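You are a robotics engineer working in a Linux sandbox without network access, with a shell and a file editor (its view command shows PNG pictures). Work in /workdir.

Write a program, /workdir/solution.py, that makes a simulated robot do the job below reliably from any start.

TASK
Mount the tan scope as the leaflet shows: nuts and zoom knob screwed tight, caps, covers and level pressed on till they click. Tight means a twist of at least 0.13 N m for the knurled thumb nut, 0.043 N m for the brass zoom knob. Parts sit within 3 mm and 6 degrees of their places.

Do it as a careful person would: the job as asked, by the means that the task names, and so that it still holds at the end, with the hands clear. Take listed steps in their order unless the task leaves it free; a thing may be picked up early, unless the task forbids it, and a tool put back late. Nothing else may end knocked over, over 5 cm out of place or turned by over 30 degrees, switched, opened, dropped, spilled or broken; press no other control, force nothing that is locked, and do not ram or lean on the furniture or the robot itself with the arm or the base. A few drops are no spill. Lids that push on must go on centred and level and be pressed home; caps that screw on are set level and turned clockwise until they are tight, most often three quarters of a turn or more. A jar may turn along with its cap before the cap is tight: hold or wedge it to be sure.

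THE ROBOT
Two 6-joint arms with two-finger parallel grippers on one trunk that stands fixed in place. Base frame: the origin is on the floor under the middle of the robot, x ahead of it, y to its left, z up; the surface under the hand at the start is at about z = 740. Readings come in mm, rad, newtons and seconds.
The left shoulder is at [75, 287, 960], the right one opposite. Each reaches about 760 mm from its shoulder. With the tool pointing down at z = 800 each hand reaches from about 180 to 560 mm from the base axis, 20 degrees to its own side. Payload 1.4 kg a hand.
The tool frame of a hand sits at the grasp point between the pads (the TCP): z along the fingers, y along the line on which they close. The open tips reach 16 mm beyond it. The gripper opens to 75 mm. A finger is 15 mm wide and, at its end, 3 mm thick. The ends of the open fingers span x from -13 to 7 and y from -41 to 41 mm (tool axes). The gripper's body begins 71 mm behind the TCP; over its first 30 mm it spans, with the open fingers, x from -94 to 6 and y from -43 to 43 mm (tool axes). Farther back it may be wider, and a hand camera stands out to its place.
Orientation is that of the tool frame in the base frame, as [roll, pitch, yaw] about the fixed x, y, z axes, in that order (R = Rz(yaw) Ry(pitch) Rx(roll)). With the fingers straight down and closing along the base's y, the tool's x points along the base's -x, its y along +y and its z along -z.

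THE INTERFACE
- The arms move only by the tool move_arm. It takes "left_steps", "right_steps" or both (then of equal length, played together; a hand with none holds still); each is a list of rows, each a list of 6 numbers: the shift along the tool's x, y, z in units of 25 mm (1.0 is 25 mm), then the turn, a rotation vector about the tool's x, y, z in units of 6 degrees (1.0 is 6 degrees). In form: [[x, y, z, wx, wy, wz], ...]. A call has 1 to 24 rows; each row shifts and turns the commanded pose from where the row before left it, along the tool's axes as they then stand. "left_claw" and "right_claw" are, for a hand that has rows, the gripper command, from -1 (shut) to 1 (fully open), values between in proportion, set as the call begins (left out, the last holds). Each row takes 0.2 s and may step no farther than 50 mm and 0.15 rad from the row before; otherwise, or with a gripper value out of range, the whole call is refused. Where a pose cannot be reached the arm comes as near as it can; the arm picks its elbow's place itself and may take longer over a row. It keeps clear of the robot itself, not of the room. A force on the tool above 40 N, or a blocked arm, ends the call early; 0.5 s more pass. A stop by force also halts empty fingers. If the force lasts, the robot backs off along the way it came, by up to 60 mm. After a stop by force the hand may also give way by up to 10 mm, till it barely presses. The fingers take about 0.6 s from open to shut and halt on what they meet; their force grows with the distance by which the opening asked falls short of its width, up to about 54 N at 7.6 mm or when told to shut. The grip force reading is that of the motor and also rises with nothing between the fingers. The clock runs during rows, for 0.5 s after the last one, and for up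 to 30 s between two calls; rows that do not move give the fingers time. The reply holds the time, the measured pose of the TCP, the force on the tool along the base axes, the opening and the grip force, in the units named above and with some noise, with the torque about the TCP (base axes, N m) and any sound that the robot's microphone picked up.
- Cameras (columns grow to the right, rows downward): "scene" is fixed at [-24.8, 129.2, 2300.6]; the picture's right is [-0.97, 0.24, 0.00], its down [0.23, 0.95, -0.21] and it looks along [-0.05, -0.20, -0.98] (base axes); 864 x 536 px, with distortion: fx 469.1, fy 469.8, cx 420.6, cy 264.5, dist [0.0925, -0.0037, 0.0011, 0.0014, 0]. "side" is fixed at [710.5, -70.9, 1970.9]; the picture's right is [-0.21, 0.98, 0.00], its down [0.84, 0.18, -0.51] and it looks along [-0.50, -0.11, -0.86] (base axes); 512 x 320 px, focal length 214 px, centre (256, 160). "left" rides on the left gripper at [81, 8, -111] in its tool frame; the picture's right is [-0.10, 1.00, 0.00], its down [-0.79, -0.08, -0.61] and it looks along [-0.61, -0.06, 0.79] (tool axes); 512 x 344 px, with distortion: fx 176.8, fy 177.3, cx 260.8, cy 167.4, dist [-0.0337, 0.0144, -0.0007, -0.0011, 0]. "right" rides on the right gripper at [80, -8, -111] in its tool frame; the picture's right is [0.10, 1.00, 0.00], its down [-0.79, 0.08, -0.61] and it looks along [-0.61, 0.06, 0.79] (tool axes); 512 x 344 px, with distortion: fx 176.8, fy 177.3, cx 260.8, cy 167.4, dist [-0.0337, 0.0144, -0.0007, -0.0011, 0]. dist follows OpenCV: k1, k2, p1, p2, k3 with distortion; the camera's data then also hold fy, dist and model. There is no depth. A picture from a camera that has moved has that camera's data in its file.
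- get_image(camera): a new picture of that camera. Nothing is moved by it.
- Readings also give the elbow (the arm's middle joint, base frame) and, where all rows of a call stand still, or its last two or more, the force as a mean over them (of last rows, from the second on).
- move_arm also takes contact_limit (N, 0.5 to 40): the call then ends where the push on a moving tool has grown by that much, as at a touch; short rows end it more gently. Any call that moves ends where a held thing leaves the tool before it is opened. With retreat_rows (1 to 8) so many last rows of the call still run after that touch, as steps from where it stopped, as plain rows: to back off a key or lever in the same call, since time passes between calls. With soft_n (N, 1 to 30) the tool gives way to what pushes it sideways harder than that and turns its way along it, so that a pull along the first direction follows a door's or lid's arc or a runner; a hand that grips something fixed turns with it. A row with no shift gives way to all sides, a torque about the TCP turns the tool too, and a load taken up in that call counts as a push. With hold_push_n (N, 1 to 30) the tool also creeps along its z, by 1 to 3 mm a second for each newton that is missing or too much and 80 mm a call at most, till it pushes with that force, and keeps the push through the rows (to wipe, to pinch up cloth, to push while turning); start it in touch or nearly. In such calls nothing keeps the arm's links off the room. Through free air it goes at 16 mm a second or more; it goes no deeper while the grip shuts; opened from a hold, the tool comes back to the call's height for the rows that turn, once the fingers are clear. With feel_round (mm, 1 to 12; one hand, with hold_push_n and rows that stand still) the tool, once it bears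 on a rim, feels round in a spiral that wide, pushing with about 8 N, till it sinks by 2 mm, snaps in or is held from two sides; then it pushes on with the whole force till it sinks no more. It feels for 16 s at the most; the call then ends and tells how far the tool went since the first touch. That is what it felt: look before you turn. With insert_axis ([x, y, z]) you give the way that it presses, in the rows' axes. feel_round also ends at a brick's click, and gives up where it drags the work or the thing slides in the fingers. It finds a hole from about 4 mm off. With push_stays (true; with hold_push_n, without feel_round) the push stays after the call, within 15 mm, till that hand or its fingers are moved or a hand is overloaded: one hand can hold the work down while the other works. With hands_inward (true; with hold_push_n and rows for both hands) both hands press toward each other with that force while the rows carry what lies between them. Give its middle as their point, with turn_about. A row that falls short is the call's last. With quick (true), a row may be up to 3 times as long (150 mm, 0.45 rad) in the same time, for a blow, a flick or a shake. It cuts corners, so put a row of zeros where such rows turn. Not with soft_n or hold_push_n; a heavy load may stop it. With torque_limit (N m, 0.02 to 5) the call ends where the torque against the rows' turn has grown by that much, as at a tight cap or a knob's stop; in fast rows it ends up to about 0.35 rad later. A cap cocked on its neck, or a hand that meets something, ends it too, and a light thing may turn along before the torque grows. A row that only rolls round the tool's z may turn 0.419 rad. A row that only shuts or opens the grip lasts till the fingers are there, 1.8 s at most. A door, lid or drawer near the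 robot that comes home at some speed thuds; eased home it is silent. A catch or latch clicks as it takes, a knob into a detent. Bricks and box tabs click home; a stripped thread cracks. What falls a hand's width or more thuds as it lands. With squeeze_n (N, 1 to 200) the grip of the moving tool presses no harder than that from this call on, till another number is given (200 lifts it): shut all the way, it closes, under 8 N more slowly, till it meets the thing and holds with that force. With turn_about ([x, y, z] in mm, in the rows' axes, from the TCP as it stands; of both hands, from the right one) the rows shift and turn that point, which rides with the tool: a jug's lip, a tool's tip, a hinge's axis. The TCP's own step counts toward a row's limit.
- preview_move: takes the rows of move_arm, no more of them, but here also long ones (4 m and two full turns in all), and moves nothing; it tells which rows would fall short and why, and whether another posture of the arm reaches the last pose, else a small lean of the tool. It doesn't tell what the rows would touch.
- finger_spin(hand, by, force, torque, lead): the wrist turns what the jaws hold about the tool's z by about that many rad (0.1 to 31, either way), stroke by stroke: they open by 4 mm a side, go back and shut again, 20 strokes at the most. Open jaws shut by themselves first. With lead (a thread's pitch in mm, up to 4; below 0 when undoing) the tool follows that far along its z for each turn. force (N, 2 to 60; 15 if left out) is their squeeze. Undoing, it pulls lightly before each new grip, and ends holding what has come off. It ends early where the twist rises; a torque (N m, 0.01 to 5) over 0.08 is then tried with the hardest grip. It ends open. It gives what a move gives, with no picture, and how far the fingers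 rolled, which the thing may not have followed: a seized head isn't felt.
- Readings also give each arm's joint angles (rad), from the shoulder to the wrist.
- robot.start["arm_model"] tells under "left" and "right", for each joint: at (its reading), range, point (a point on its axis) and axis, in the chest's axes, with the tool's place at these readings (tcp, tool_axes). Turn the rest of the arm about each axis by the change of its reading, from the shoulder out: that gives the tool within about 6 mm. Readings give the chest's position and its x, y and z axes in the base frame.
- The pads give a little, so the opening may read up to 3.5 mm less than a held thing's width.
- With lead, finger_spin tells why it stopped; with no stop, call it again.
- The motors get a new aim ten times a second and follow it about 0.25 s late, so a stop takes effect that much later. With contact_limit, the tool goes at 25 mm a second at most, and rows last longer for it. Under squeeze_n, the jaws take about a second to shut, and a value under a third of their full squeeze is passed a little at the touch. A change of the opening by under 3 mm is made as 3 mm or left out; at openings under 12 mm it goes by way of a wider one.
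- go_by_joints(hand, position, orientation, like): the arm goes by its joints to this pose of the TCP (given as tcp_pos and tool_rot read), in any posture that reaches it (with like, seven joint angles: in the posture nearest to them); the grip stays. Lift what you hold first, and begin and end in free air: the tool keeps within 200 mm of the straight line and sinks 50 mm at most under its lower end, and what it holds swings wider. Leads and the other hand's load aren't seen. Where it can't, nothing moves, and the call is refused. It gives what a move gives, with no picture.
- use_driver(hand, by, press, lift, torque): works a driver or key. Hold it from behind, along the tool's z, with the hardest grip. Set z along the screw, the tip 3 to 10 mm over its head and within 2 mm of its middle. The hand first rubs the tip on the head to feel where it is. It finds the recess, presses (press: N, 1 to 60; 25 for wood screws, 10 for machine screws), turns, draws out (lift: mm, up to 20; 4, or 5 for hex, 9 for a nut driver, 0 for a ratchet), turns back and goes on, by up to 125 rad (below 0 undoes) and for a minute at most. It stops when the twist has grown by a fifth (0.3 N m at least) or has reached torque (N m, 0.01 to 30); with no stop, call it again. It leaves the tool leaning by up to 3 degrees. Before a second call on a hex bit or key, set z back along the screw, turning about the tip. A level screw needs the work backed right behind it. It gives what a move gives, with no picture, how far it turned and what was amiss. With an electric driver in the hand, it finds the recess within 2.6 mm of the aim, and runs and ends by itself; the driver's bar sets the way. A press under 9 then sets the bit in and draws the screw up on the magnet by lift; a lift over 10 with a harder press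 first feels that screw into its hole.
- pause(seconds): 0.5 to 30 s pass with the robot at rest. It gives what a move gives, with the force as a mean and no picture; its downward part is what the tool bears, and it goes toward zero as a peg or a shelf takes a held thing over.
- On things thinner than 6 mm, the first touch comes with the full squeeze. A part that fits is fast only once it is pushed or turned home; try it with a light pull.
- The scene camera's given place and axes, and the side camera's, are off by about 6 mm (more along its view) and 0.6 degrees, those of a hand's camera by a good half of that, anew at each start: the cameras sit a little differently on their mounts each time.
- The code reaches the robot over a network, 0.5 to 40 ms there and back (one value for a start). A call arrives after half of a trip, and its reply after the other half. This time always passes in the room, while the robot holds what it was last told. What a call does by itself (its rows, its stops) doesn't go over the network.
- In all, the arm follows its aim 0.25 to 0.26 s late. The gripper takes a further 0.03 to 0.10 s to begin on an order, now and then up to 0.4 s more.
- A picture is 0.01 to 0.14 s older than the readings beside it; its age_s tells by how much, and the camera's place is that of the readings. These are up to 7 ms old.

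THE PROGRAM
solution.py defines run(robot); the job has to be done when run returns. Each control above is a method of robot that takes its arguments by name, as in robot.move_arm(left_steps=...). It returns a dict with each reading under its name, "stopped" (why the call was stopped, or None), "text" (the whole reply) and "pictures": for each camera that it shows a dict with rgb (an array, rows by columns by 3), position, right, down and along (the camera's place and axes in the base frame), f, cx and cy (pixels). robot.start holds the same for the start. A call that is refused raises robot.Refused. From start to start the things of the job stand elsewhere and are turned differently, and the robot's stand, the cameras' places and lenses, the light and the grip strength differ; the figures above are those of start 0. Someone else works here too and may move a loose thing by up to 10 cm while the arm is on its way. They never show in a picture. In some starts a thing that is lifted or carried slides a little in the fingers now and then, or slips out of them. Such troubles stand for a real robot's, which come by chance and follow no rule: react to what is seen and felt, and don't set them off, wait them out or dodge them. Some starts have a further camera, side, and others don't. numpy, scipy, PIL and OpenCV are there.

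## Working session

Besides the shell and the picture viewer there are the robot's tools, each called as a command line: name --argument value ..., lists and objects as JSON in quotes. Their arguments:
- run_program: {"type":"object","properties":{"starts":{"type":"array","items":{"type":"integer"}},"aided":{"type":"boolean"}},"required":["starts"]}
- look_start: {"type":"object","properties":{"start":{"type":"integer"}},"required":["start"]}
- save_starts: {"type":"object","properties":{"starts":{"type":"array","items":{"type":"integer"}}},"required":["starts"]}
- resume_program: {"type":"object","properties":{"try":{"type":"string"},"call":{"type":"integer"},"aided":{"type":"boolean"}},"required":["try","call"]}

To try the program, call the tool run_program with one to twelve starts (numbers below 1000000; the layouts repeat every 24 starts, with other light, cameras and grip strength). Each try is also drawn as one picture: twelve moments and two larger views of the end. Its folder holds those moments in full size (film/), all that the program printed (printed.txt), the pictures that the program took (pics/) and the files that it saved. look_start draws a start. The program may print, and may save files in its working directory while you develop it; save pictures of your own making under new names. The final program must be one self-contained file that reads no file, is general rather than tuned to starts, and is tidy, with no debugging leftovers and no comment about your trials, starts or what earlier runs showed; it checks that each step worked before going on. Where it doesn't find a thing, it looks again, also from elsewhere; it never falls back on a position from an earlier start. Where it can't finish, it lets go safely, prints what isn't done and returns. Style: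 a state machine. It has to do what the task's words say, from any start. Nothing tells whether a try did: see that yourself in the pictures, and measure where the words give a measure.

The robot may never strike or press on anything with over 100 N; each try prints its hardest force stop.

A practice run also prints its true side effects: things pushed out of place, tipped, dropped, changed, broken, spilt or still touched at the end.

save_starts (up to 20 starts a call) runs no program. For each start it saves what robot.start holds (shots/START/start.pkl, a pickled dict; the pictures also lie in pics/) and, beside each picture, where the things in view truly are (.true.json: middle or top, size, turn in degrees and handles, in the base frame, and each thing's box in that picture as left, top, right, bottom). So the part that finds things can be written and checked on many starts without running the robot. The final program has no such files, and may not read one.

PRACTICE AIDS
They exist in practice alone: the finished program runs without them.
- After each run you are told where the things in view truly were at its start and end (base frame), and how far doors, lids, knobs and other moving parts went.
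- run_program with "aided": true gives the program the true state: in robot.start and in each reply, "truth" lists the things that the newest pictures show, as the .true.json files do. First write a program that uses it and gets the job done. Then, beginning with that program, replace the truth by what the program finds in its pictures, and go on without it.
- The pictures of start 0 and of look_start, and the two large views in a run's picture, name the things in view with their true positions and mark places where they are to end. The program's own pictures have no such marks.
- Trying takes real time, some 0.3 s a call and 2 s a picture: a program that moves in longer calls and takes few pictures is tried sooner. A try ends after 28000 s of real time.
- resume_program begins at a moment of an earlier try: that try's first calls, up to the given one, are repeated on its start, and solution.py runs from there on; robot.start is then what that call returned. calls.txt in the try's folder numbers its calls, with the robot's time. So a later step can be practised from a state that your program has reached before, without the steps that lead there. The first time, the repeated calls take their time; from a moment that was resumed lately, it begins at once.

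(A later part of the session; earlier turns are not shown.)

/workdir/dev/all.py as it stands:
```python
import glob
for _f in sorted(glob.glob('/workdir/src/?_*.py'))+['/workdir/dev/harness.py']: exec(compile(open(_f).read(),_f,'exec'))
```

```bash
cd /workdir && cat dev/xlib.py; for i in 5 6 7 8 9; do echo "--- x$i"; cat dev/x$i.py; done
```

```text
# experiment helpers
def fingers_way(frames,tools): return 30*tools[...,:3,2]
def seat_way(d): return lambda frames,tools: -d*frames[...,:3,2]
def level_cost(frames,tools): return 8*np.abs(tools[:,2,1])
GRIPS={
 'scope':leaned_grips((-6,0,0),X,-Z,48.4,range(-40,41,10)),
 'plain strap':leaned_grips((0,0,17.5),Y,-Z,19.6,range(-40,41,10),depth=8),
 'red strap':leaned_grips((0,0,22),Y,-Z,19.6,range(-40,41,10)),
 'nut':leaned_grips((0,0,8.7),Y,-Z,20.4,range(40,91,5),lean_cost=0),
 'knob':leaned_grips((0,0,9),Y,-Z,14,range(0,41,10)),
 'large cap':leaned_grips((0,0,2),Y,-Z,33.8,range(0,41,10)),
 'small cap':leaned_grips((0,0,3),Y,-Z,28,range(30,91,5),lean_cost=0),
 'big cover':leaned_grips((0,0,0),Y,-Z,58,range(40,131,10),lean_cost=0),
 'small cover':leaned_grips((0,0,0),Y,-Z,47.2,range(40,131,10),lean_cost=0),
 'level':leaned_grips((0,0,15),Y,-Z,15.2,range(-40,41,10),depth=10.5),
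}
NSPIN={'scope':1,'plain strap':2,'red strap':2,'level':2}
def SP(k): return spins(NSPIN.get(k,36))
def levelled(T):
    z=T[:3,2]
    if abs(z[2])>.9: return T
    y=unit(np.cross(Z,z)); return pose(T[:3,3],np.array([np.cross(y,z),y,z]).T)
def look(w,a,tag=''):
    T0=inverse(w.board.pose)@a.tool; pic=w.picture(a); f=w.look(a,pic); n=a.robot.n
    log('look',n,tag,a.side,tw(twist_between(T0,inverse(w.board.pose)@a.tool)),fitstr(f))
    cv2.imwrite(f'ov_{n:04d}.png',overlay(w,a,pic,3,(106,10,406,210))); return f
def travel(w,a,T,opening=None):
    path=route(w,a,T,max(opening or 0,a.hand.opening))
    if len(path)>1:
        ok=a.sweep(path,opening=opening)
        if not ok: log('STOP travel',a.stopped)
def st(a,tag=''): log(tag,a.side,'call',a.robot.n,'t',a.robot.t,'rd-cmd',tw(twist_between(a.command,a.links.reading)),'F',a.force,'T',a.torque,'w',a.hand.opening,'stop',a.stopped,[l for l in a.text.split('\n') if 'sound' in l or 'click' in l or 'note' in l])
def park(w,a):
    s=1 if a.side=='left' else -1
    travel(w,a,pose((270,s*400,1010),hand_axes(s*20,10)))
def servo(w,a,goal,tag='',n=3,tol=1.2):
    for i in range(n):
        n0=a.robot.n; m=a.settle(goal(),.9,4); tag+=str(a.robot.n-n0); f=look(w,a,tag); log('  servo miss %.2f -> %.2f'%(m,a.miss(goal())))
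        if a.miss(goal())<tol: break
    n0=a.robot.n; log('  settle %.2f'%a.settle(goal(),.7,6),a.robot.n-n0); return f
def respin(part,frame):
    part.local=part.local@pose(rotation=rot(Z,rotvec(inverse(part.pose)@frame)[2]/DEG))
def pick(w,part,plan,squeeze=200):
    a,g=plan.arm,plan.grip; TW=inverse(part.pose)@plan.stances[0].frame
    back=lambda d:part.pose@TW@g.local@pose((0,0,-d))
    travel(w,a,back(30),opening_for(g.width+4)); st(a,'pre')
    look(w,a,'pre')
    a.glide(back(12),8); look(w,a,'mid'); a.glide(back(0),6); a.settle(back(0),1.0,4); st(a,'down')
    a.fingers(0,**({'squeeze_n':squeeze} if squeeze else {})); a.send([STILL]); st(a,'shut')
    part.hand_to(a.hand); a.held=part; conform(part,TW,g)
    a.glide(shifted(a.tool,Z*35),8); st(a,'lift')
    L0=part.local.copy(); look(w,a,'held'); log('inhand',tw(twist_between(L0,part.local)),'vs plan',tw(twist_between(inverse(g.local),part.local)))
def chk(w,part):
    c=apply(inverse(w.board.pose)@part.pose,part.mesh.centre); B=[t['centre'] for t in w.arms[0].robot.truth if t['name']=='green work board']
    if B: w.B=B[0]
    ts=[t for t in w.arms[0].robot.truth if TN.get(t['name'])==part.kind]
    ts.sort(key=lambda t:norm(np.array(t['centre'])-[w.B[0],w.B[1],752]-c))
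    log('chk',part.kind,'belief',c,'truth',[(np.array(t['centre'])-[w.B[0],w.B[1],752],t['yaw'],t['tilt']) for t in ts[:1]])
def mkplan(w,part,seat,d=20,arms=None,grips=None,cost=None):
    k=part.kind; part.local=levelled(part.local); t=time.time()
    sites=[Site(w,part.pose@PICKS(k),fingers_way,[part],level_cost),Site(w,seat@SP(k),seat_way(d),[part],cost)]
    p=choose(arms or w.arms,grips or GRIPS[k],sites)
    if p: log('plan',k,p.arm.side,'cost %.1f'%p.cost,[round(s.cost,1) for s in p.stances],'%.1fs'%(time.time()-t),*[(s.frame@p.grip.local)[:3,[0,2]].T.ravel() for s in p.stances])
    else: log('no plan',k)
    return p
def release(w,part,a,parent,opening):
    a.fingers(opening); st(a,'open'); part.hand_to(parent); a.held=None; a.links.load=0
def begin(robot):
    rec=Rec(robot); w=World(rec); st0=int(os.getcwd().split('start')[-1]); seed(w,alltruth(st0)); w.B=w.board.pose[:3,3].copy()
    for a in w.arms:
        s=1 if a.side=='left' else -1
        travel(w,a,w.board.pose@pose((-70,s*170,200),hand_axes(0,-5))); 
        if s<0 or 1: flipnuts(w,a)
        look(w,a,'over'); park(w,a)
    return rec,w
def flipnuts(w,a):
    pic=w.picture(a); w.look(a,pic)
    for p in w.parts:
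        if p.kind=='nut':
            f0=w.fit(a,pic,[p],spreads(1,3)); p.local=p.local@pose(rotation=rot(X,180)); f1=w.fit(a,pic,[p],spreads(1,3))
            if f0.share>=f1.share or f0.amount<15: p.local=p.local@pose(rotation=rot(X,180))
            log('nut',p.local[:3,3],f0.share,f1.share,f0.amount)

def offs(part,seat):
    L=inverse(seat)@part.pose; return 'off %s tilt %.1f'%(L[:3,3],angle_between(L[:3,2],Z))
def nearest(part,seat):
    if part.kind in NSPIN:
        return min((seat@s for s in SP(part.kind)),key=lambda T:norm(rotvec(inverse(T)@part.pose)))
    return pose(seat[:3,3],align(part.pose[:3,2],seat[:3,2])@part.pose[:3,:3])
def carry(w,p,plan,seat,d):
    a=plan.arm; S=inverse(seat())@plan.stances[1].frame
    goal=lambda d:seat()@pose((0,0,d))@S@inverse(p.local)
    travel(w,a,goal(d+10)); st(a,'hover'); look(w,a,'hover')
    servo(w,a,lambda:goal(d),'near',2); chk(w,p); log('  ',offs(p,seat())); return goal

def PICKS(k):
    if k in('red strap','plain strap','level'):
        c=pose((0,0,14)); return np.array([s@c@pose(rotation=rot(X,r))@inverse(c) for s in SP(k) for r in (0,7,-7,14,-14,21,-21)])
    return SP(k)
def conform(part,TW,g):
    ideal=inverse(g.local); L=part.local@TW; d=twist_between(ideal,L)
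    d[[1,3,5]]=0; part.local=nudged(ideal,d); part.forget(np.array([1,0,1,0,1,0]),spreads((.6,.2,.6),(.4,2,.4)))
def seatof(w,k,i=0):
    sc=w.part('scope')
    if k=='scope': return lambda:w.jig.pose@pose((0,0,AXIS_HEIGHT))
    if 'strap' in k: return lambda:w.jig.pose@pose((0,STUD_Y*(1 if k[0]=='p' else -1),SADDLE_TOP))
    if k=='knob': return lambda:sc.pose@pose((0,BOSS_Y,BOSS_TOP+8))
    if k=='large cap': return lambda:sc.pose@pose((0,0,28.2))
    if k=='small cap': return lambda:sc.pose@pose((-28.2,0,0),rot(Y,-90))
    if k=='big cover': return lambda:sc.pose@pose((0,-159.7,0),rot(X,90))
    if k=='small cover': return lambda:sc.pose@pose((0,160,0),rot(X,-90))
    if k=='level': return lambda:w.part('red strap').pose@pose((0,0,SEAT_TOP-8))
    if k=='nut': return lambda:w.jig.pose@pose((STUD_X*(-1,1,-1,1)[i],STUD_Y*(-1,-1,1,1)[i],SADDLE_TOP+EAR+14.5))
def sounds(a): return [l for l in a.text.split('\n') if not l.startswith(('left','right','time_s','chest','stopped'))]
def arc_cmds(a,poses):
    cm=[a.reading_at(j) for j in a.joints_for(np.array(poses))]
    return cm
def truthof(w,part):
    c=apply(part.pose,part.mesh.centre); ts=[t for t in w.arms[0].robot.truth if TN.get(t['name'])==part.kind]
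    ts.sort(key=lambda t:norm(np.array(t['centre'])-c)); return [(np.array(t['centre'])-[w.B[0],w.B[1],752],t['yaw'],t['tilt']) for t in ts[:1]]
def stroke(w,a,p,T,y0,y1,step,wait,**kw):
    rec=a.robot
    n=math.ceil(abs(y1-y0)/step); u=np.linspace(0,1,n+3)[1:]; u=.5*u+.5*(1-np.cos(u*np.pi))/2
    cm=[a.command]*wait+arc_cmds(a,[T(y0+(y1-y0)*k) for k in u])
    t=rec.t; a.drive(cm,rest=0,**kw); yaw=math.degrees(math.atan2(-a.tool[1,0],-a.tool[0,0])); yaw+=360*round(((y0+y1)/2-yaw)/360)
    log('stroke %.0f %.0f'%(y0,y1),'yaw %.0f'%yaw,'dt %.1f'%(rec.t-t),'off',tw(twist_between(T(yaw),a.tool)),'T',a.torque[2],'w',a.hand.opening,rec.last[a.side+'_gripper_force'],(a.stopped or '')[:18],sounds(a),truthof(w,p))
    return yaw
def push(w,a,p,seat,n,step=2,**kw):
    f0=a.force.copy(); d=-seat()[:3,2]
    for i in range(n):
        a.drive([shifted(a.command,d*step)],rest=0,**kw); s=sounds(a)
        log('  ',offs(p,seat()),'F',a.force-f0,(a.stopped or '')[:40],s,truthof(w,p))
        if s or a.stopped or (a.force-f0)@d<-32: break
--- x5
def run(robot):
    rec,w=restore(robot,'013','nutfree')
    p=[p for p in w.parts if p.kind=="nut"][0]; a=w.arms[1]
    p.set(w.jig,pose((-STUD_X,-STUD_Y,85)),spreads((.3,.3,.5),.3))
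    g=Grip((0,0,10),Y,-Z,20.4,depth=11)
    T=lambda d,yaw=55:pose(apply(p.pose,(0,0,10+11+d)),hand_axes(yaw))@pose((1,0,0))
    travel(w,a,T(25),34); look(w,a,'pre'); a.glide(T(8),8); look(w,a,'mid'); chk(w,p); a.glide(T(0),6); a.settle(T(0),.8,5); st(a,'down')
    checkpoint(rec,w,'atnut')
    for i in range(4):
        r=rec.finger_spin(hand='right',by=12,force=15,torque=0.2,lead=0.8); a.take(r); a.command=a.links.reading; log(r['text']); log('tool',tw(twist_between(T(0),a.tool)),a.links.joints)
        look(w,a,'spun'); chk(w,p)
        if 'no stop' not in r['text'] and i>=1: break
    checkpoint(rec,w,'spun')
--- x6
def run(robot):
    rec,w=restore(robot,'015','atnut')
    p=[p for p in w.parts if p.kind=="nut"][0]; a=w.arms[1]
    T=lambda yaw:pose(apply(p.pose,(0,0,10+11)),hand_axes(yaw))@pose((1,0,0))
    def stroke(y0,y1,step,wait,**kw):
        n=math.ceil(abs(y1-y0)/step); u=np.linspace(0,1,n+3)[1:]; u=.5*u+.5*(1-np.cos(u*np.pi))/2
        cm=[a.command]*wait+arc_cmds(a,[T(y0+(y1-y0)*k) for k in u])
        t=rec.t; a.drive(cm,rest=0,**kw); yaw=math.degrees(math.atan2(-a.tool[1,0],-a.tool[0,0]))
        log('stroke',y0,y1,'yaw %.0f'%yaw,'dt %.1f'%(rec.t-t),'off',tw(twist_between(T(yaw),a.tool)),'F',a.force,'T',a.torque,'w',a.hand.opening,rec.last['right_gripper_force'],'j6 %.2f'%a.links.joints[5],a.stopped,sounds(a),truthof(w,p))
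        return yaw
    y=55; y=stroke(y,120,15,0,quick=True); 
    for i in range(14):
        if i%2: y=stroke(y,-70,15,5,opening=0,squeeze_n=12,torque_limit=0.1,quick=True)
        else: y=stroke(y,-70,6.5,5,opening=0,squeeze_n=12,torque_limit=0.1)
        s=a.stopped
        y=stroke(y,120,15,2,opening=28,quick=True)
        if i%3==2 or s: look(w,a,'spun'); chk(w,p); checkpoint(rec,w,'s%d'%i)
        p.local[2,3]=max(80.7,p.local[2,3]-.4)
--- x7
def run(robot):
    rec,w=restore(robot,'016','s13')
    p=[p for p in w.parts if p.kind=="nut"][0]; a=w.arms[1]
    T=lambda yaw:pose(apply(p.pose,(0,0,10+11)),hand_axes(yaw))@pose((1,0,0))
    for lim,step in ((.13,2),(.13,2),(.16,2),(.2,2),(.2,2),(.25,2),(.3,2),(.4,2),(.4,6),(.5,6),(.7,6),(1,6),(2,6)):
        a.glide(T(60),8); a.settle(T(60),1,2); a.send([STILL]*4,opening=0,squeeze_n=200); y0=a.links.reading; t0=a.torque[2]
        a.drive(arc_cmds(a,[T(60-step*k) for k in range(1,21)]),rest=0,torque_limit=lim)
        log('lim',lim,step,'got %.1f'%(rotvec(inverse(y0)@a.links.reading)[2]/DEG),'T',t0,a.torque,rec.last['right_gripper_force'],a.hand.opening,(a.stopped or '')[:18],sounds(a),truthof(w,p)[0][:2])
        a.fingers(28)
--- x8
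def run(robot):
    rec,w=restore(robot,'016','s13')
    a=w.arms[1]; a.glide(shifted(a.tool,Z*30))
    for k,d,n in (('knob',14,7),('large cap',20,22),('small cap',20,22),('big cover',20,22),('small cover',20,22),('level',13,20)):
      try:
        p=w.part(k); seat=seatof(w,k)
        plan=mkplan(w,p,seat()@pose((0,0,5 if k=='knob' else 0)),d); a=plan.arm
        if abs(w.other(a).tool[1,3])<390: park(w,w.other(a))
        checkpoint(rec,w,k[:3]+k[-3:]+'0')
        pick(w,p,plan); chk(w,p)
        goal=carry(w,p,plan,seat,d); checkpoint(rec,w,k[:3]+k[-3:]+'1')
        push(w,a,p,seat,n,2.5); checkpoint(rec,w,k[:3]+k[-3:]+'2')
        look(w,a,'down'); chk(w,p)
        a.drive([a.links.reading],rest=0)
        release(w,p,a,w.jig,opening_for(plan.grip.width)); a.glide(a.tool@pose((0,0,-30))); p.loosen(spreads(2,3)); look(w,a,'after'); chk(w,p); log('  ',offs(p,seat()))
        checkpoint(rec,w,k[:3]+k[-3:]+'3')
      except Exception: log(traceback.format_exc())
--- x9
def run(robot):
    rec,w=restore(robot,'019','knonob3')
    p=w.part('knob'); a=w.arms[1]; sc=w.part('scope')
    p.set(sc,pose((0,BOSS_Y,44)),spreads((.5,.5,.5),.3)); look(w,a,'x'); chk(w,p)
    T=lambda yaw:pose(apply(p.pose,(0,0,10+9)),hand_axes(yaw))@pose((1,0,0))
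    def pull():
        z=a.tool[2,3]; c=a.command; f=a.force[2]; a.drive([shifted(c,Z*2.5),shifted(c,Z*5)],rest=0); log('pull dz %.1f'%(a.tool[2,3]-z),a.force[2]-f,truthof(w,p)); a.drive([shifted(c,Z*2.5),c],rest=0); log('  back',a.tool[2,3]-z,truthof(w,p))
    a.glide(shifted(T(140),Z*14),8); a.settle(shifted(T(140),Z*14),1,3); a.glide(T(140),6); a.settle(T(140),1,3)
    a.send([STILL]*5,opening=0,squeeze_n=30); pull()
    y=stroke(w,a,p,T,140,100,15,0,quick=True); pull()
    y=stroke(w,a,p,T,y,-45,15,0,quick=True); pull()
    n=0
    for i in range(22):
        y=stroke(w,a,p,T,y,140,22,2,opening=22,quick=True)
        y=stroke(w,a,p,T,y,-45,22,4,opening=0,squeeze_n=12,torque_limit=0.04,quick=True)
        if i%3==2: p.local[2,3]-=.9
        n+=bool(a.stopped)
        if a.stopped and y>125 and n>1: break
    a.fingers(22); look(w,a,'x'); chk(w,p); checkpoint(rec,w,'knob')
    for lim,step in ((.05,2),(.07,2),(.09,2),(.11,2),(.13,2),(.16,2),(.2,2),(.25,2),(.3,2),(1,6),(1,6)):
        a.glide(T(60),8); a.settle(T(60),1,2); a.send([STILL]*4,opening=0,squeeze_n=200); y0=a.links.reading; t0=a.torque[2]
        a.drive(arc_cmds(a,[T(60-step*k) for k in range(1,21)]),rest=0,torque_limit=lim)
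        log('lim',lim,step,'got %.1f'%(rotvec(inverse(y0)@a.links.reading)[2]/DEG),'T',t0,a.torque[2],a.hand.opening,(a.stopped or '')[:18],sounds(a),truthof(w,p))
        a.fingers(22)
```

View /workdir/start0/pics/000_scene.png

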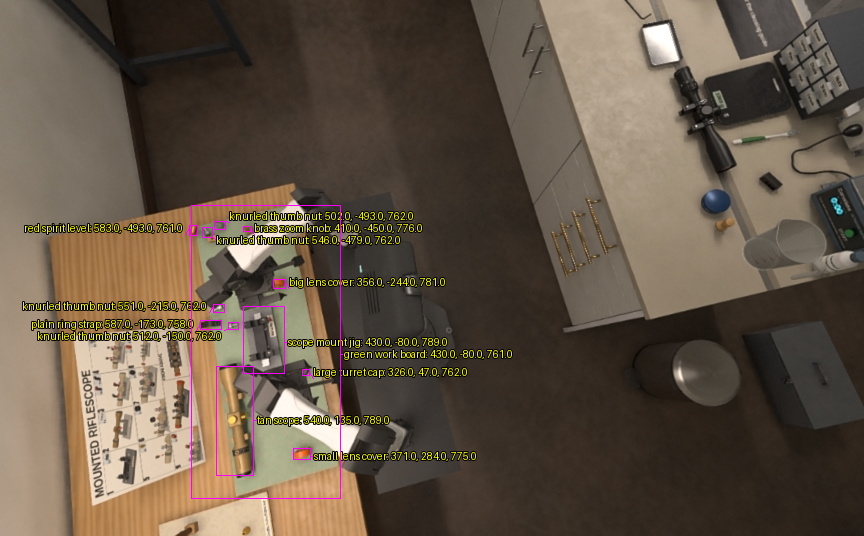

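```bash
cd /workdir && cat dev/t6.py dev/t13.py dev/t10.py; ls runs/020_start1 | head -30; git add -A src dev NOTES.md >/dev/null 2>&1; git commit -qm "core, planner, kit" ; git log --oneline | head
```

```text
exec(open('/workdir/dev/all.py').read())
class Fake:
    def __init__(s,start): s.start=pickle.load(open(f'/workdir/shots/{start}/start.pkl','rb'))
if len(sys.argv)<2: print({k:len(grips_of(k)) for k in set(PART_KINDS)})
for st in map(int,sys.argv[1:]):
    w=World(Fake(st)); seed(w,alltruth(st)); out=[]; t=time.time(); done=[]; sc=w.part('scope')
    for p in w.parts:
        if p.kind in ON_STANDS: continue
        ways=[(a,g) for a in w.arms for g in grips_of(p.kind)]; r=''
        for f in range(2 if p.kind=='nut' else 1):
            after=least_cost(ways,Source(Clearance(w,[p,sc],[(sc.mesh,w.jig.pose@STEPS[0].seat)]),p),30)
            now=least_cost(ways,Source(Clearance(w,[p]),p),30) if after>5 else -1
            r+=' %.0f'%after+('<%.0f'%now if now>=0 else '')
            p.local=p.local@pose(rotation=rot(X,180*(p.kind=='nut')))
        out.append(p.kind[:2]+r)
    print(st,w.board.pose[:2,3].astype(int),' | '.join(out),'%.0fs'%(time.time()-t),flush=True)
exec(open('/workdir/dev/all.py').read())
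class Fake:
    def __init__(s,start): s.start=pickle.load(open(f'/workdir/shots/{start}/start.pkl','rb'))
for arg in sys.argv[1:]:
    st,name,*fl=arg.split(':'); st=int(st)
    w=World(Fake(st)); seed(w,alltruth(st)); done=[]
    for si,step in enumerate(STEPS):
        p=[p for p in w.parts if p.kind==step.kind and p not in done][0]; done.append(p)
        host=w.jig if step.host=='jig' else w.part(step.host); seat=host.pose@step.seat
        if si==int(name):
            if fl: p.local=p.local@pose(rotation=rot(X,180))
            cl=Clearance(w,[p]); A=Source(cl,p); res=[]
            print(arg,p.kind,'at',p.local[:3,3],'abs',p.pose[:2,3],'x',p.pose[:3,0],'z',p.pose[:3,2],'near',[(q.kind,(q.local[:2,3]-p.local[:2,3]).astype(int)) for q in w.parts if q is not p and norm(q.pose[:3,3]-p.pose[:3,3])<95])
            for a in w.arms:
                for g in grips_of(p.kind):
                    fr,tl,cs=A.options(a,g)
                    for T,c in zip(tl,cs):
                        if c<20:
                            G=np.min([cl.gaps(g.hulls,t,8*HULL_MARGINS)/HULL_MARGINS for t in [T]+A.passages(T)],0); res.append((G.min(),a.side,g.width,round(c,1),G.argmin(),T[:3,2].round(2),T[:3,0].round(2)))
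            res.sort(key=lambda r:-r[0]); print('  reach',len(res))
            for r in res[:3]: print('  %.1f'%r[0],*r[1:])
        p.local=inverse(w.board.pose)@seat
exec(open('/workdir/dev/all.py').read())
class Fake:
    def __init__(s,start): s.start=pickle.load(open(f'/workdir/shots/{start}/start.pkl','rb'))
ims=[]
for st in map(int,sys.argv[1:]):
    r=Fake(st); w=World(r); t=time.time(); pics=[Picture(r.start['pictures'][a.side]) for a in w.arms]
    ok=w.locate_board(pics); views=[]
    for a,p in zip(w.arms,pics): w.look(a,w.picture(a,p))
    discover(w,[View(w,a,p) for a,p in zip(w.arms,pics)])
    for a,p in zip(w.arms,pics): ims.append(overlay(w,a,p,2,(30,40,480,220)))
    print(st,'%.1fs'%(time.time()-t),audit(w,alltruth(st)),flush=True)
grid(ims[:8],2)
calls.pkl
calls.txt
ck_knob.pkl
film
film.png
log.txt
ov_0232.png
ov_0269.png
pics
printed.txt
solution.pybash: git: command not found
bash: git: command not found
```

```bash
cd /workdir && df -h . /tmp | cat; du -sh runs shots; ls runs/019_start1/pics | head -12; ls runs/019_start1/pics | wc -l; head -12 runs/019_start1/calls.txt; cat runs/020_start1/printed.txt | head; cat runs/019_start1/pics/$(ls runs/019_start1/pics | grep json | tail -1) | head -c 600; grep -v "^  off" runs/019_start1/log.txt | cut -c1-260 | head -70
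```

```text
Filesystem      Size  Used Avail Use% Mounted on
/dev/vda        252G  1.9G   80G   3% /
/dev/vda        252G  1.9G   80G   3% /
360M	runs
118M	shots
246_right.json
246_right.png
249_right.json
249_right.png
251_right.json
251_right.png
258_right.json
258_right.png
260_right.json
260_right.png
265_right.json
265_right.png
74
1 2.1 s move_arm
2 2.1 s get_image
3 2.5 s get_image
4 5.7 s move_arm
5 8.0 s move_arm
6 8.0 s get_image
7 8.4 s get_image
8 10.8 s move_arm
9 15.4 s move_arm
10 16.4 s move_arm
11 17.3 s move_arm
12 18.2 s move_arm
{"position": [313.9, -326.9, 835.4], "right": [-0.3891, 0.9061, 0.1664], "down": [0.2257, -0.0813, 0.9708], "along": [0.8931, 0.4153, -0.1728], "f": 176.8, "cx": 260.8, "cy": 167.4, "fy": 177.3, "dist": [-0.0337, 0.0144, -0.0007, -0.0011, 0], "model": "radial", "age_s": 0.036}plan knob right cost 0.8 [np.float64(0.3), np.float64(0.6)] 0.4s [-0.34 -0.94 -0.    0.    0.   -1.  ] [ 0.86 -0.5   0.    0.01 -0.   -1.  ]
CK knonob0 call 201 t 326.0
pre right call 202 t 329.5 rd-cmd [4.5 -0.9 2.5|-0.4 -0.0 0.7] F [0.4 0.4 1.9] T [-0.01  0.06 -0.02] w 30.7 stop None []
look 203 pre right [1.6 -0.7 0.5|0.8 -0.2 -0.3] board:0.73/196 stands:0.81/58 nut:0.48/48 knob:0.69/31 hand:0.98/83
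look 205 mid right [0.4 1.0 0.1|0.1 0.1 0.2] board:0.87/214 stands:0.83/60 nut:0.44/51 knob:0.74/37 hand:0.96/81
down right call 208 t 333.8 rd-cmd [4.1 -0.3 -1.0|0.0 -0.3 0.8] F [ 0.3 -0.5 -0.4] T [-0.01  0.02  0.02] w 30.7 stop None []
shut right call 210 t 335.5 rd-cmd [3.9 -0.3 -0.8|0.0 -0.3 0.8] F [ 0.8  0.2 -0.6] T [-0.03 -0.02 -0.01] w 13.3 stop None []
lift right call 211 t 337.2 rd-cmd [2.6 -0.8 -2.2|0.0 -0.2 0.6] F [ 0.4 -0.5 -1.4] T [-0.02 -0.01 -0.01] w 13.3 stop None []
look 212 held right [0.7 -0.1 -0.1|0.2 0.1 0.0] board:0.86/195 stands:0.79/58 nut:0.47/46 knob:0.60/22
inhand [-0.1 0.1 -0.4|0.0 -0.1 0.0] vs plan [0.6 0.1 -0.5|0.0 -0.3 0.0]
chk knob belief [ -20.57 -371.37   57.68] truth [(array([ -21., -370.,   58.]), -90.0, 0)]
hover right call 213 t 341.2 rd-cmd [-2.0 -1.7 -0.5|0.4 -0.0 0.5] F [-2.3 -2.3 -2.1] T [ 0.01 -0.01  0.02] w 13.3 stop None []
look 214 hover right [0.3 0.6 -1.7|-0.5 -0.2 0.2] jig:0.65/179 board:0.85/87 scope:0.77/281 red strap:0.64/147 plain strap:0.74/70 nut:0.66/47 nut:0.56/33 knob:0.52/20 large cap:0.87/16 small cap:0.77/28 big cover:0.72/75 small cover:0.74/33
look 218 near3 right [0.6 -0.5 -0.3|-0.0 -0.0 -0.1] jig:0.59/204 board:0.85/84 scope:0.76/279 red strap:0.66/161 plain strap:0.74/73 nut:0.63/52 nut:0.55/35 knob:0.48/21 large cap:0.87/10 small cap:0.74/28 big cover:0.69/65 small cover:0.70/30
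  servo miss 0.65 -> 1.01
  settle 0.31 1
chk knob belief [  0.71  89.54 116.35] truth [(array([  1.,  88., 118.]), -11.0, 1)]
   off [ 0.61 -0.73 19.07] tilt 0.1
CK knonob1 call 219 t 345.0
   off [ 1.01 -1.09 16.79] tilt 0.1 F [1.1 1.9 0.2]  [] [(array([  1.,  88., 116.]), -11.0, 1)]
   off [ 0.85 -0.5  14.09] tilt 0.2 F [ 0.7 -1.  -0.3]  [] [(array([  1.,  88., 113.]), -11.0, 1)]
   off [ 0.94 -0.47 11.31] tilt 0.1 F [3.4 2.1 1.2]  [] [(array([  1.,  89., 110.]), -11.0, 1)]
   off [ 0.83 -1.08  9.93] tilt 0.1 F [3.2 1.9 0.2]  [] [(array([  1.,  88., 108.]), -11.0, 1)]
   off [ 1.22 -0.99  7.54] tilt 0.2 F [5.5 5.3 2.2]  [] [(array([  1.,  88., 106.]), -11.0, 1)]
   off [ 0.99 -0.81  7.  ] tilt 0.2 F [5.4 5.2 6.9]  [] [(array([  1.,  88., 106.]), -11.0, 1)]
   off [ 1.21 -0.81  6.19] tilt 0.3 F [4.5 5.3 9.2]  [] [(array([  1.,  88., 106.]), -11.0, 1)]
CK knonob2 call 226 t 350.1
look 227 down right [-0.0 -0.5 1.0|-0.0 -0.1 0.0] jig:0.58/196 board:0.83/82 scope:0.75/279 red strap:0.67/157 plain strap:0.72/75 nut:0.63/57 nut:0.52/37 knob:0.45/18 small cap:0.74/27 big cover:0.63/56 small cover:0.82/27
chk knob belief [  1.43  88.89 104.55] truth [(array([  1.,  88., 106.]), -11.0, 1)]
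open right call 229 t 352.4 rd-cmd [-1.1 0.3 1.3|0.1 -0.4 0.5] F [0.4 0.1 1. ] T [-0.01  0.02  0.01] w 27.3 stop None []
look 231 after right [0.1 0.6 -0.7|-0.0 0.1 -0.0] jig:0.66/187 board:0.85/93 scope:0.78/253 red strap:0.61/144 plain strap:0.74/66 nut:0.65/47 nut:0.55/32 knob:0.80/37 large cap:0.85/14 small cap:0.74/28 big cover:0.75/82 small cover:0.74/35 hand:0.90/82
chk knob belief [  1.19  89.15 106.1 ] truth [(array([ -1.,  90., 104.]), -11.0, 1)]
   off [ 0.96 -0.99  8.84] tilt 1.5
CK knonob3 call 231 t 353.8
plan large cap left cost 2.1 [np.float64(0.5), np.float64(1.3)] 1.3s [-0.86  0.48  0.18 -0.15  0.09 -0.98] [-0.34 -0.92  0.17 -0.06 -0.16 -0.98]
CK larcap0 call 233 t 361.7
pre left call 234 t 364.5 rd-cmd [-1.8 -0.6 1.3|0.2 0.1 -0.0] F [ 2.1  1.1 -0.6] T [ 0.05  0.03 -0.03] w 50.8 stop None []
look 235 pre left [0.1 -1.4 -0.1|-0.4 -0.4 -0.0] board:0.93/241 stands:0.15/10 nut:0.48/20 large cap:0.70/65 small cap:0.62/47 big cover:0.79/87 small cover:0.77/97 hand:0.89/80
look 237 mid left [-0.2 0.1 -0.7|-0.1 -0.0 0.1] board:0.95/240 large cap:0.48/71 small cap:0.39/43 big cover:0.77/64 small cover:0.66/109 hand:0.77/79
down left call 239 t 368.0 rd-cmd [-3.0 -2.5 1.2|0.3 0.5 0.1] F [ 1.5 -1.4 -0.3] T [0.   0.04 0.02] w 50.8 stop None []
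shut left call 241 t 370.2 rd-cmd [-1.9 -1.5 0.9|0.2 0.1 -0.1] F [ 1.7 -0.1 -0.4] T [ 0.   -0.02 -0.01] w 32.8 stop None []
lift left call 242 t 371.9 rd-cmd [-1.8 -1.5 -0.6|0.2 0.1 -0.0] F [ 0.5  0.  -1.4] T [-0.03  0.    0.  ] w 32.8 stop None []
look 243 held left [0.1 0.6 0.6|0.0 -0.1 0.1] board:0.94/238 stands:0.21/10 nut:0.48/21 large cap:0.62/44 small cap:0.70/27 big cover:0.80/87 small cover:0.72/91
inhand [-0.6 -0.0 -0.1|0.0 -1.1 0.0] vs plan [-0.8 -0.0 -0.6|0.0 -1.0 0.0]
chk large cap belief [-112.15  301.59   44.15] truth [(array([-112.,  301.,   45.]), 180.0, 0)]
hover left call 244 t 377.4 rd-cmd [1.0 -3.2 0.5|-0.1 -0.6 -0.2] F [-7.1  5.  -2. ] T [-0.05 -0.02 -0.04] w 32.8 stop None []
look 245 hover left [-7.7 1.6 -4.3|0.2 0.3 -0.1] jig:0.60/148 board:0.95/60 scope:0.80/113 red strap:0.78/95 plain strap:0.75/37 nut:0.82/25 nut:0.44/44 nut:0.56/45 large cap:0.55/44
look 250 near4 left [2.2 -1.3 1.5|-0.2 -0.4 0.1] jig:0.69/154 board:0.84/54 scope:0.73/121 red strap:0.79/100 plain strap:0.76/41 nut:0.79/27 nut:0.46/43 nut:0.54/51 large cap:0.53/45
  servo miss 1.63 -> 1.86
look 253 near42 left [-0.1 0.3 0.2|-0.0 -0.1 -0.0] jig:0.76/140 board:0.93/53 scope:0.75/115 red strap:0.78/101 plain strap:0.78/39 nut:0.73/25 nut:0.51/45 nut:0.60/50 large cap:0.55/46
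  servo miss 0.83 -> 0.86
  settle 0.60 2
chk large cap belief [ -0.13  -2.11 108.08] truth [(array([ -1.,  -2., 109.]), -81.0, 1)]
   off [ 0.18  0.32 19.68] tilt 0.4
CK larcap1 call 255 t 384.1
   off [ 0.06  0.46 18.39] tilt 0.3 F [-0.1 -0.4  0.3]  [] [(array([ -1.,  -2., 108.]), -81.0, 0)]
   off [ 0.7   0.16 16.61] tilt 0.0 F [-9.5  6.  -0.3]  [] [(array([  0.,  -2., 107.]), -81.0, 0)]
   off [-0.13  0.08 13.63] tilt 0.1 F [0.3 0.5 1.7]  [] [(array([ -1.,  -3., 104.]), -81.0, 0)]
   off [ 0.28 -0.34 11.84] tilt 0.1 F [-7.1  5.4 -0.9]  [] [(array([ -1.,  -3., 102.]), -81.0, 0)]
   off [ 0.63  0.03 10.67] tilt 0.1 F [-8.1  6.4  1.2]  [] [(array([ -1.,  -3., 102.]), -81.0, 0)]
   off [-0.46 -0.26  7.73] tilt 0.1 F [ 2.9 -2.1  1. ]  [] [(array([-1., -3., 98.]), -81.0, 0)]
   off [-0.38 -0.13  4.45] tilt 0.1 F [-2.   1.9  2.2]  [] [(array([-1., -3., 95.]), -81.0, 0)]
   off [-0.44 -0.09  2.45] tilt 0.1 F [-2.2  2.7  1.2]  [] [(array([-1., -3., 93.]), -81.0, 0)]
   off [0.2  0.47 0.3 ] tilt 0.1 F [ 2.  -0.6  2.4]  [] [(array([-1., -3., 90.]), -81.0, 0)]
   off [-0.76 -0.67 -0.71] tilt 0.2 F [ 2.6 -0.5  6.2]  [] [(array([-1., -3., 90.]), -81.0, 0)]
   off [-0.89 -0.67 -1.2 ] tilt 0.4 F [ 2.3 -0.3  7.6]  [] [(array([-1., -3., 90.]), -81.0, 0)]
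   off [-1.24 -0.87 -1.81] tilt 0.6 F [-5.4  7.2  7.9]  [] [(array([-1., -3., 90.]), -81.0, 1)]
   off [-1.91 -0.93 -2.85] tilt 0.4 F [-0.2  4.1 10.1]  ['heard: snap'] [(array([ 0., -2., 89.]), -81.0, 0)]
CK larcap2 call 268 t 393.7
look 269 down left [2.2 1.0 2.0|-0.2 -0.2 0.3] jig:0.67/165 board:0.89/43 scope:0.76/113 red strap:0.79/116 plain strap:0.75/37 nut:0.74/33 nut:0.45/46 nut:0.48/57 large cap:0.52/48
```

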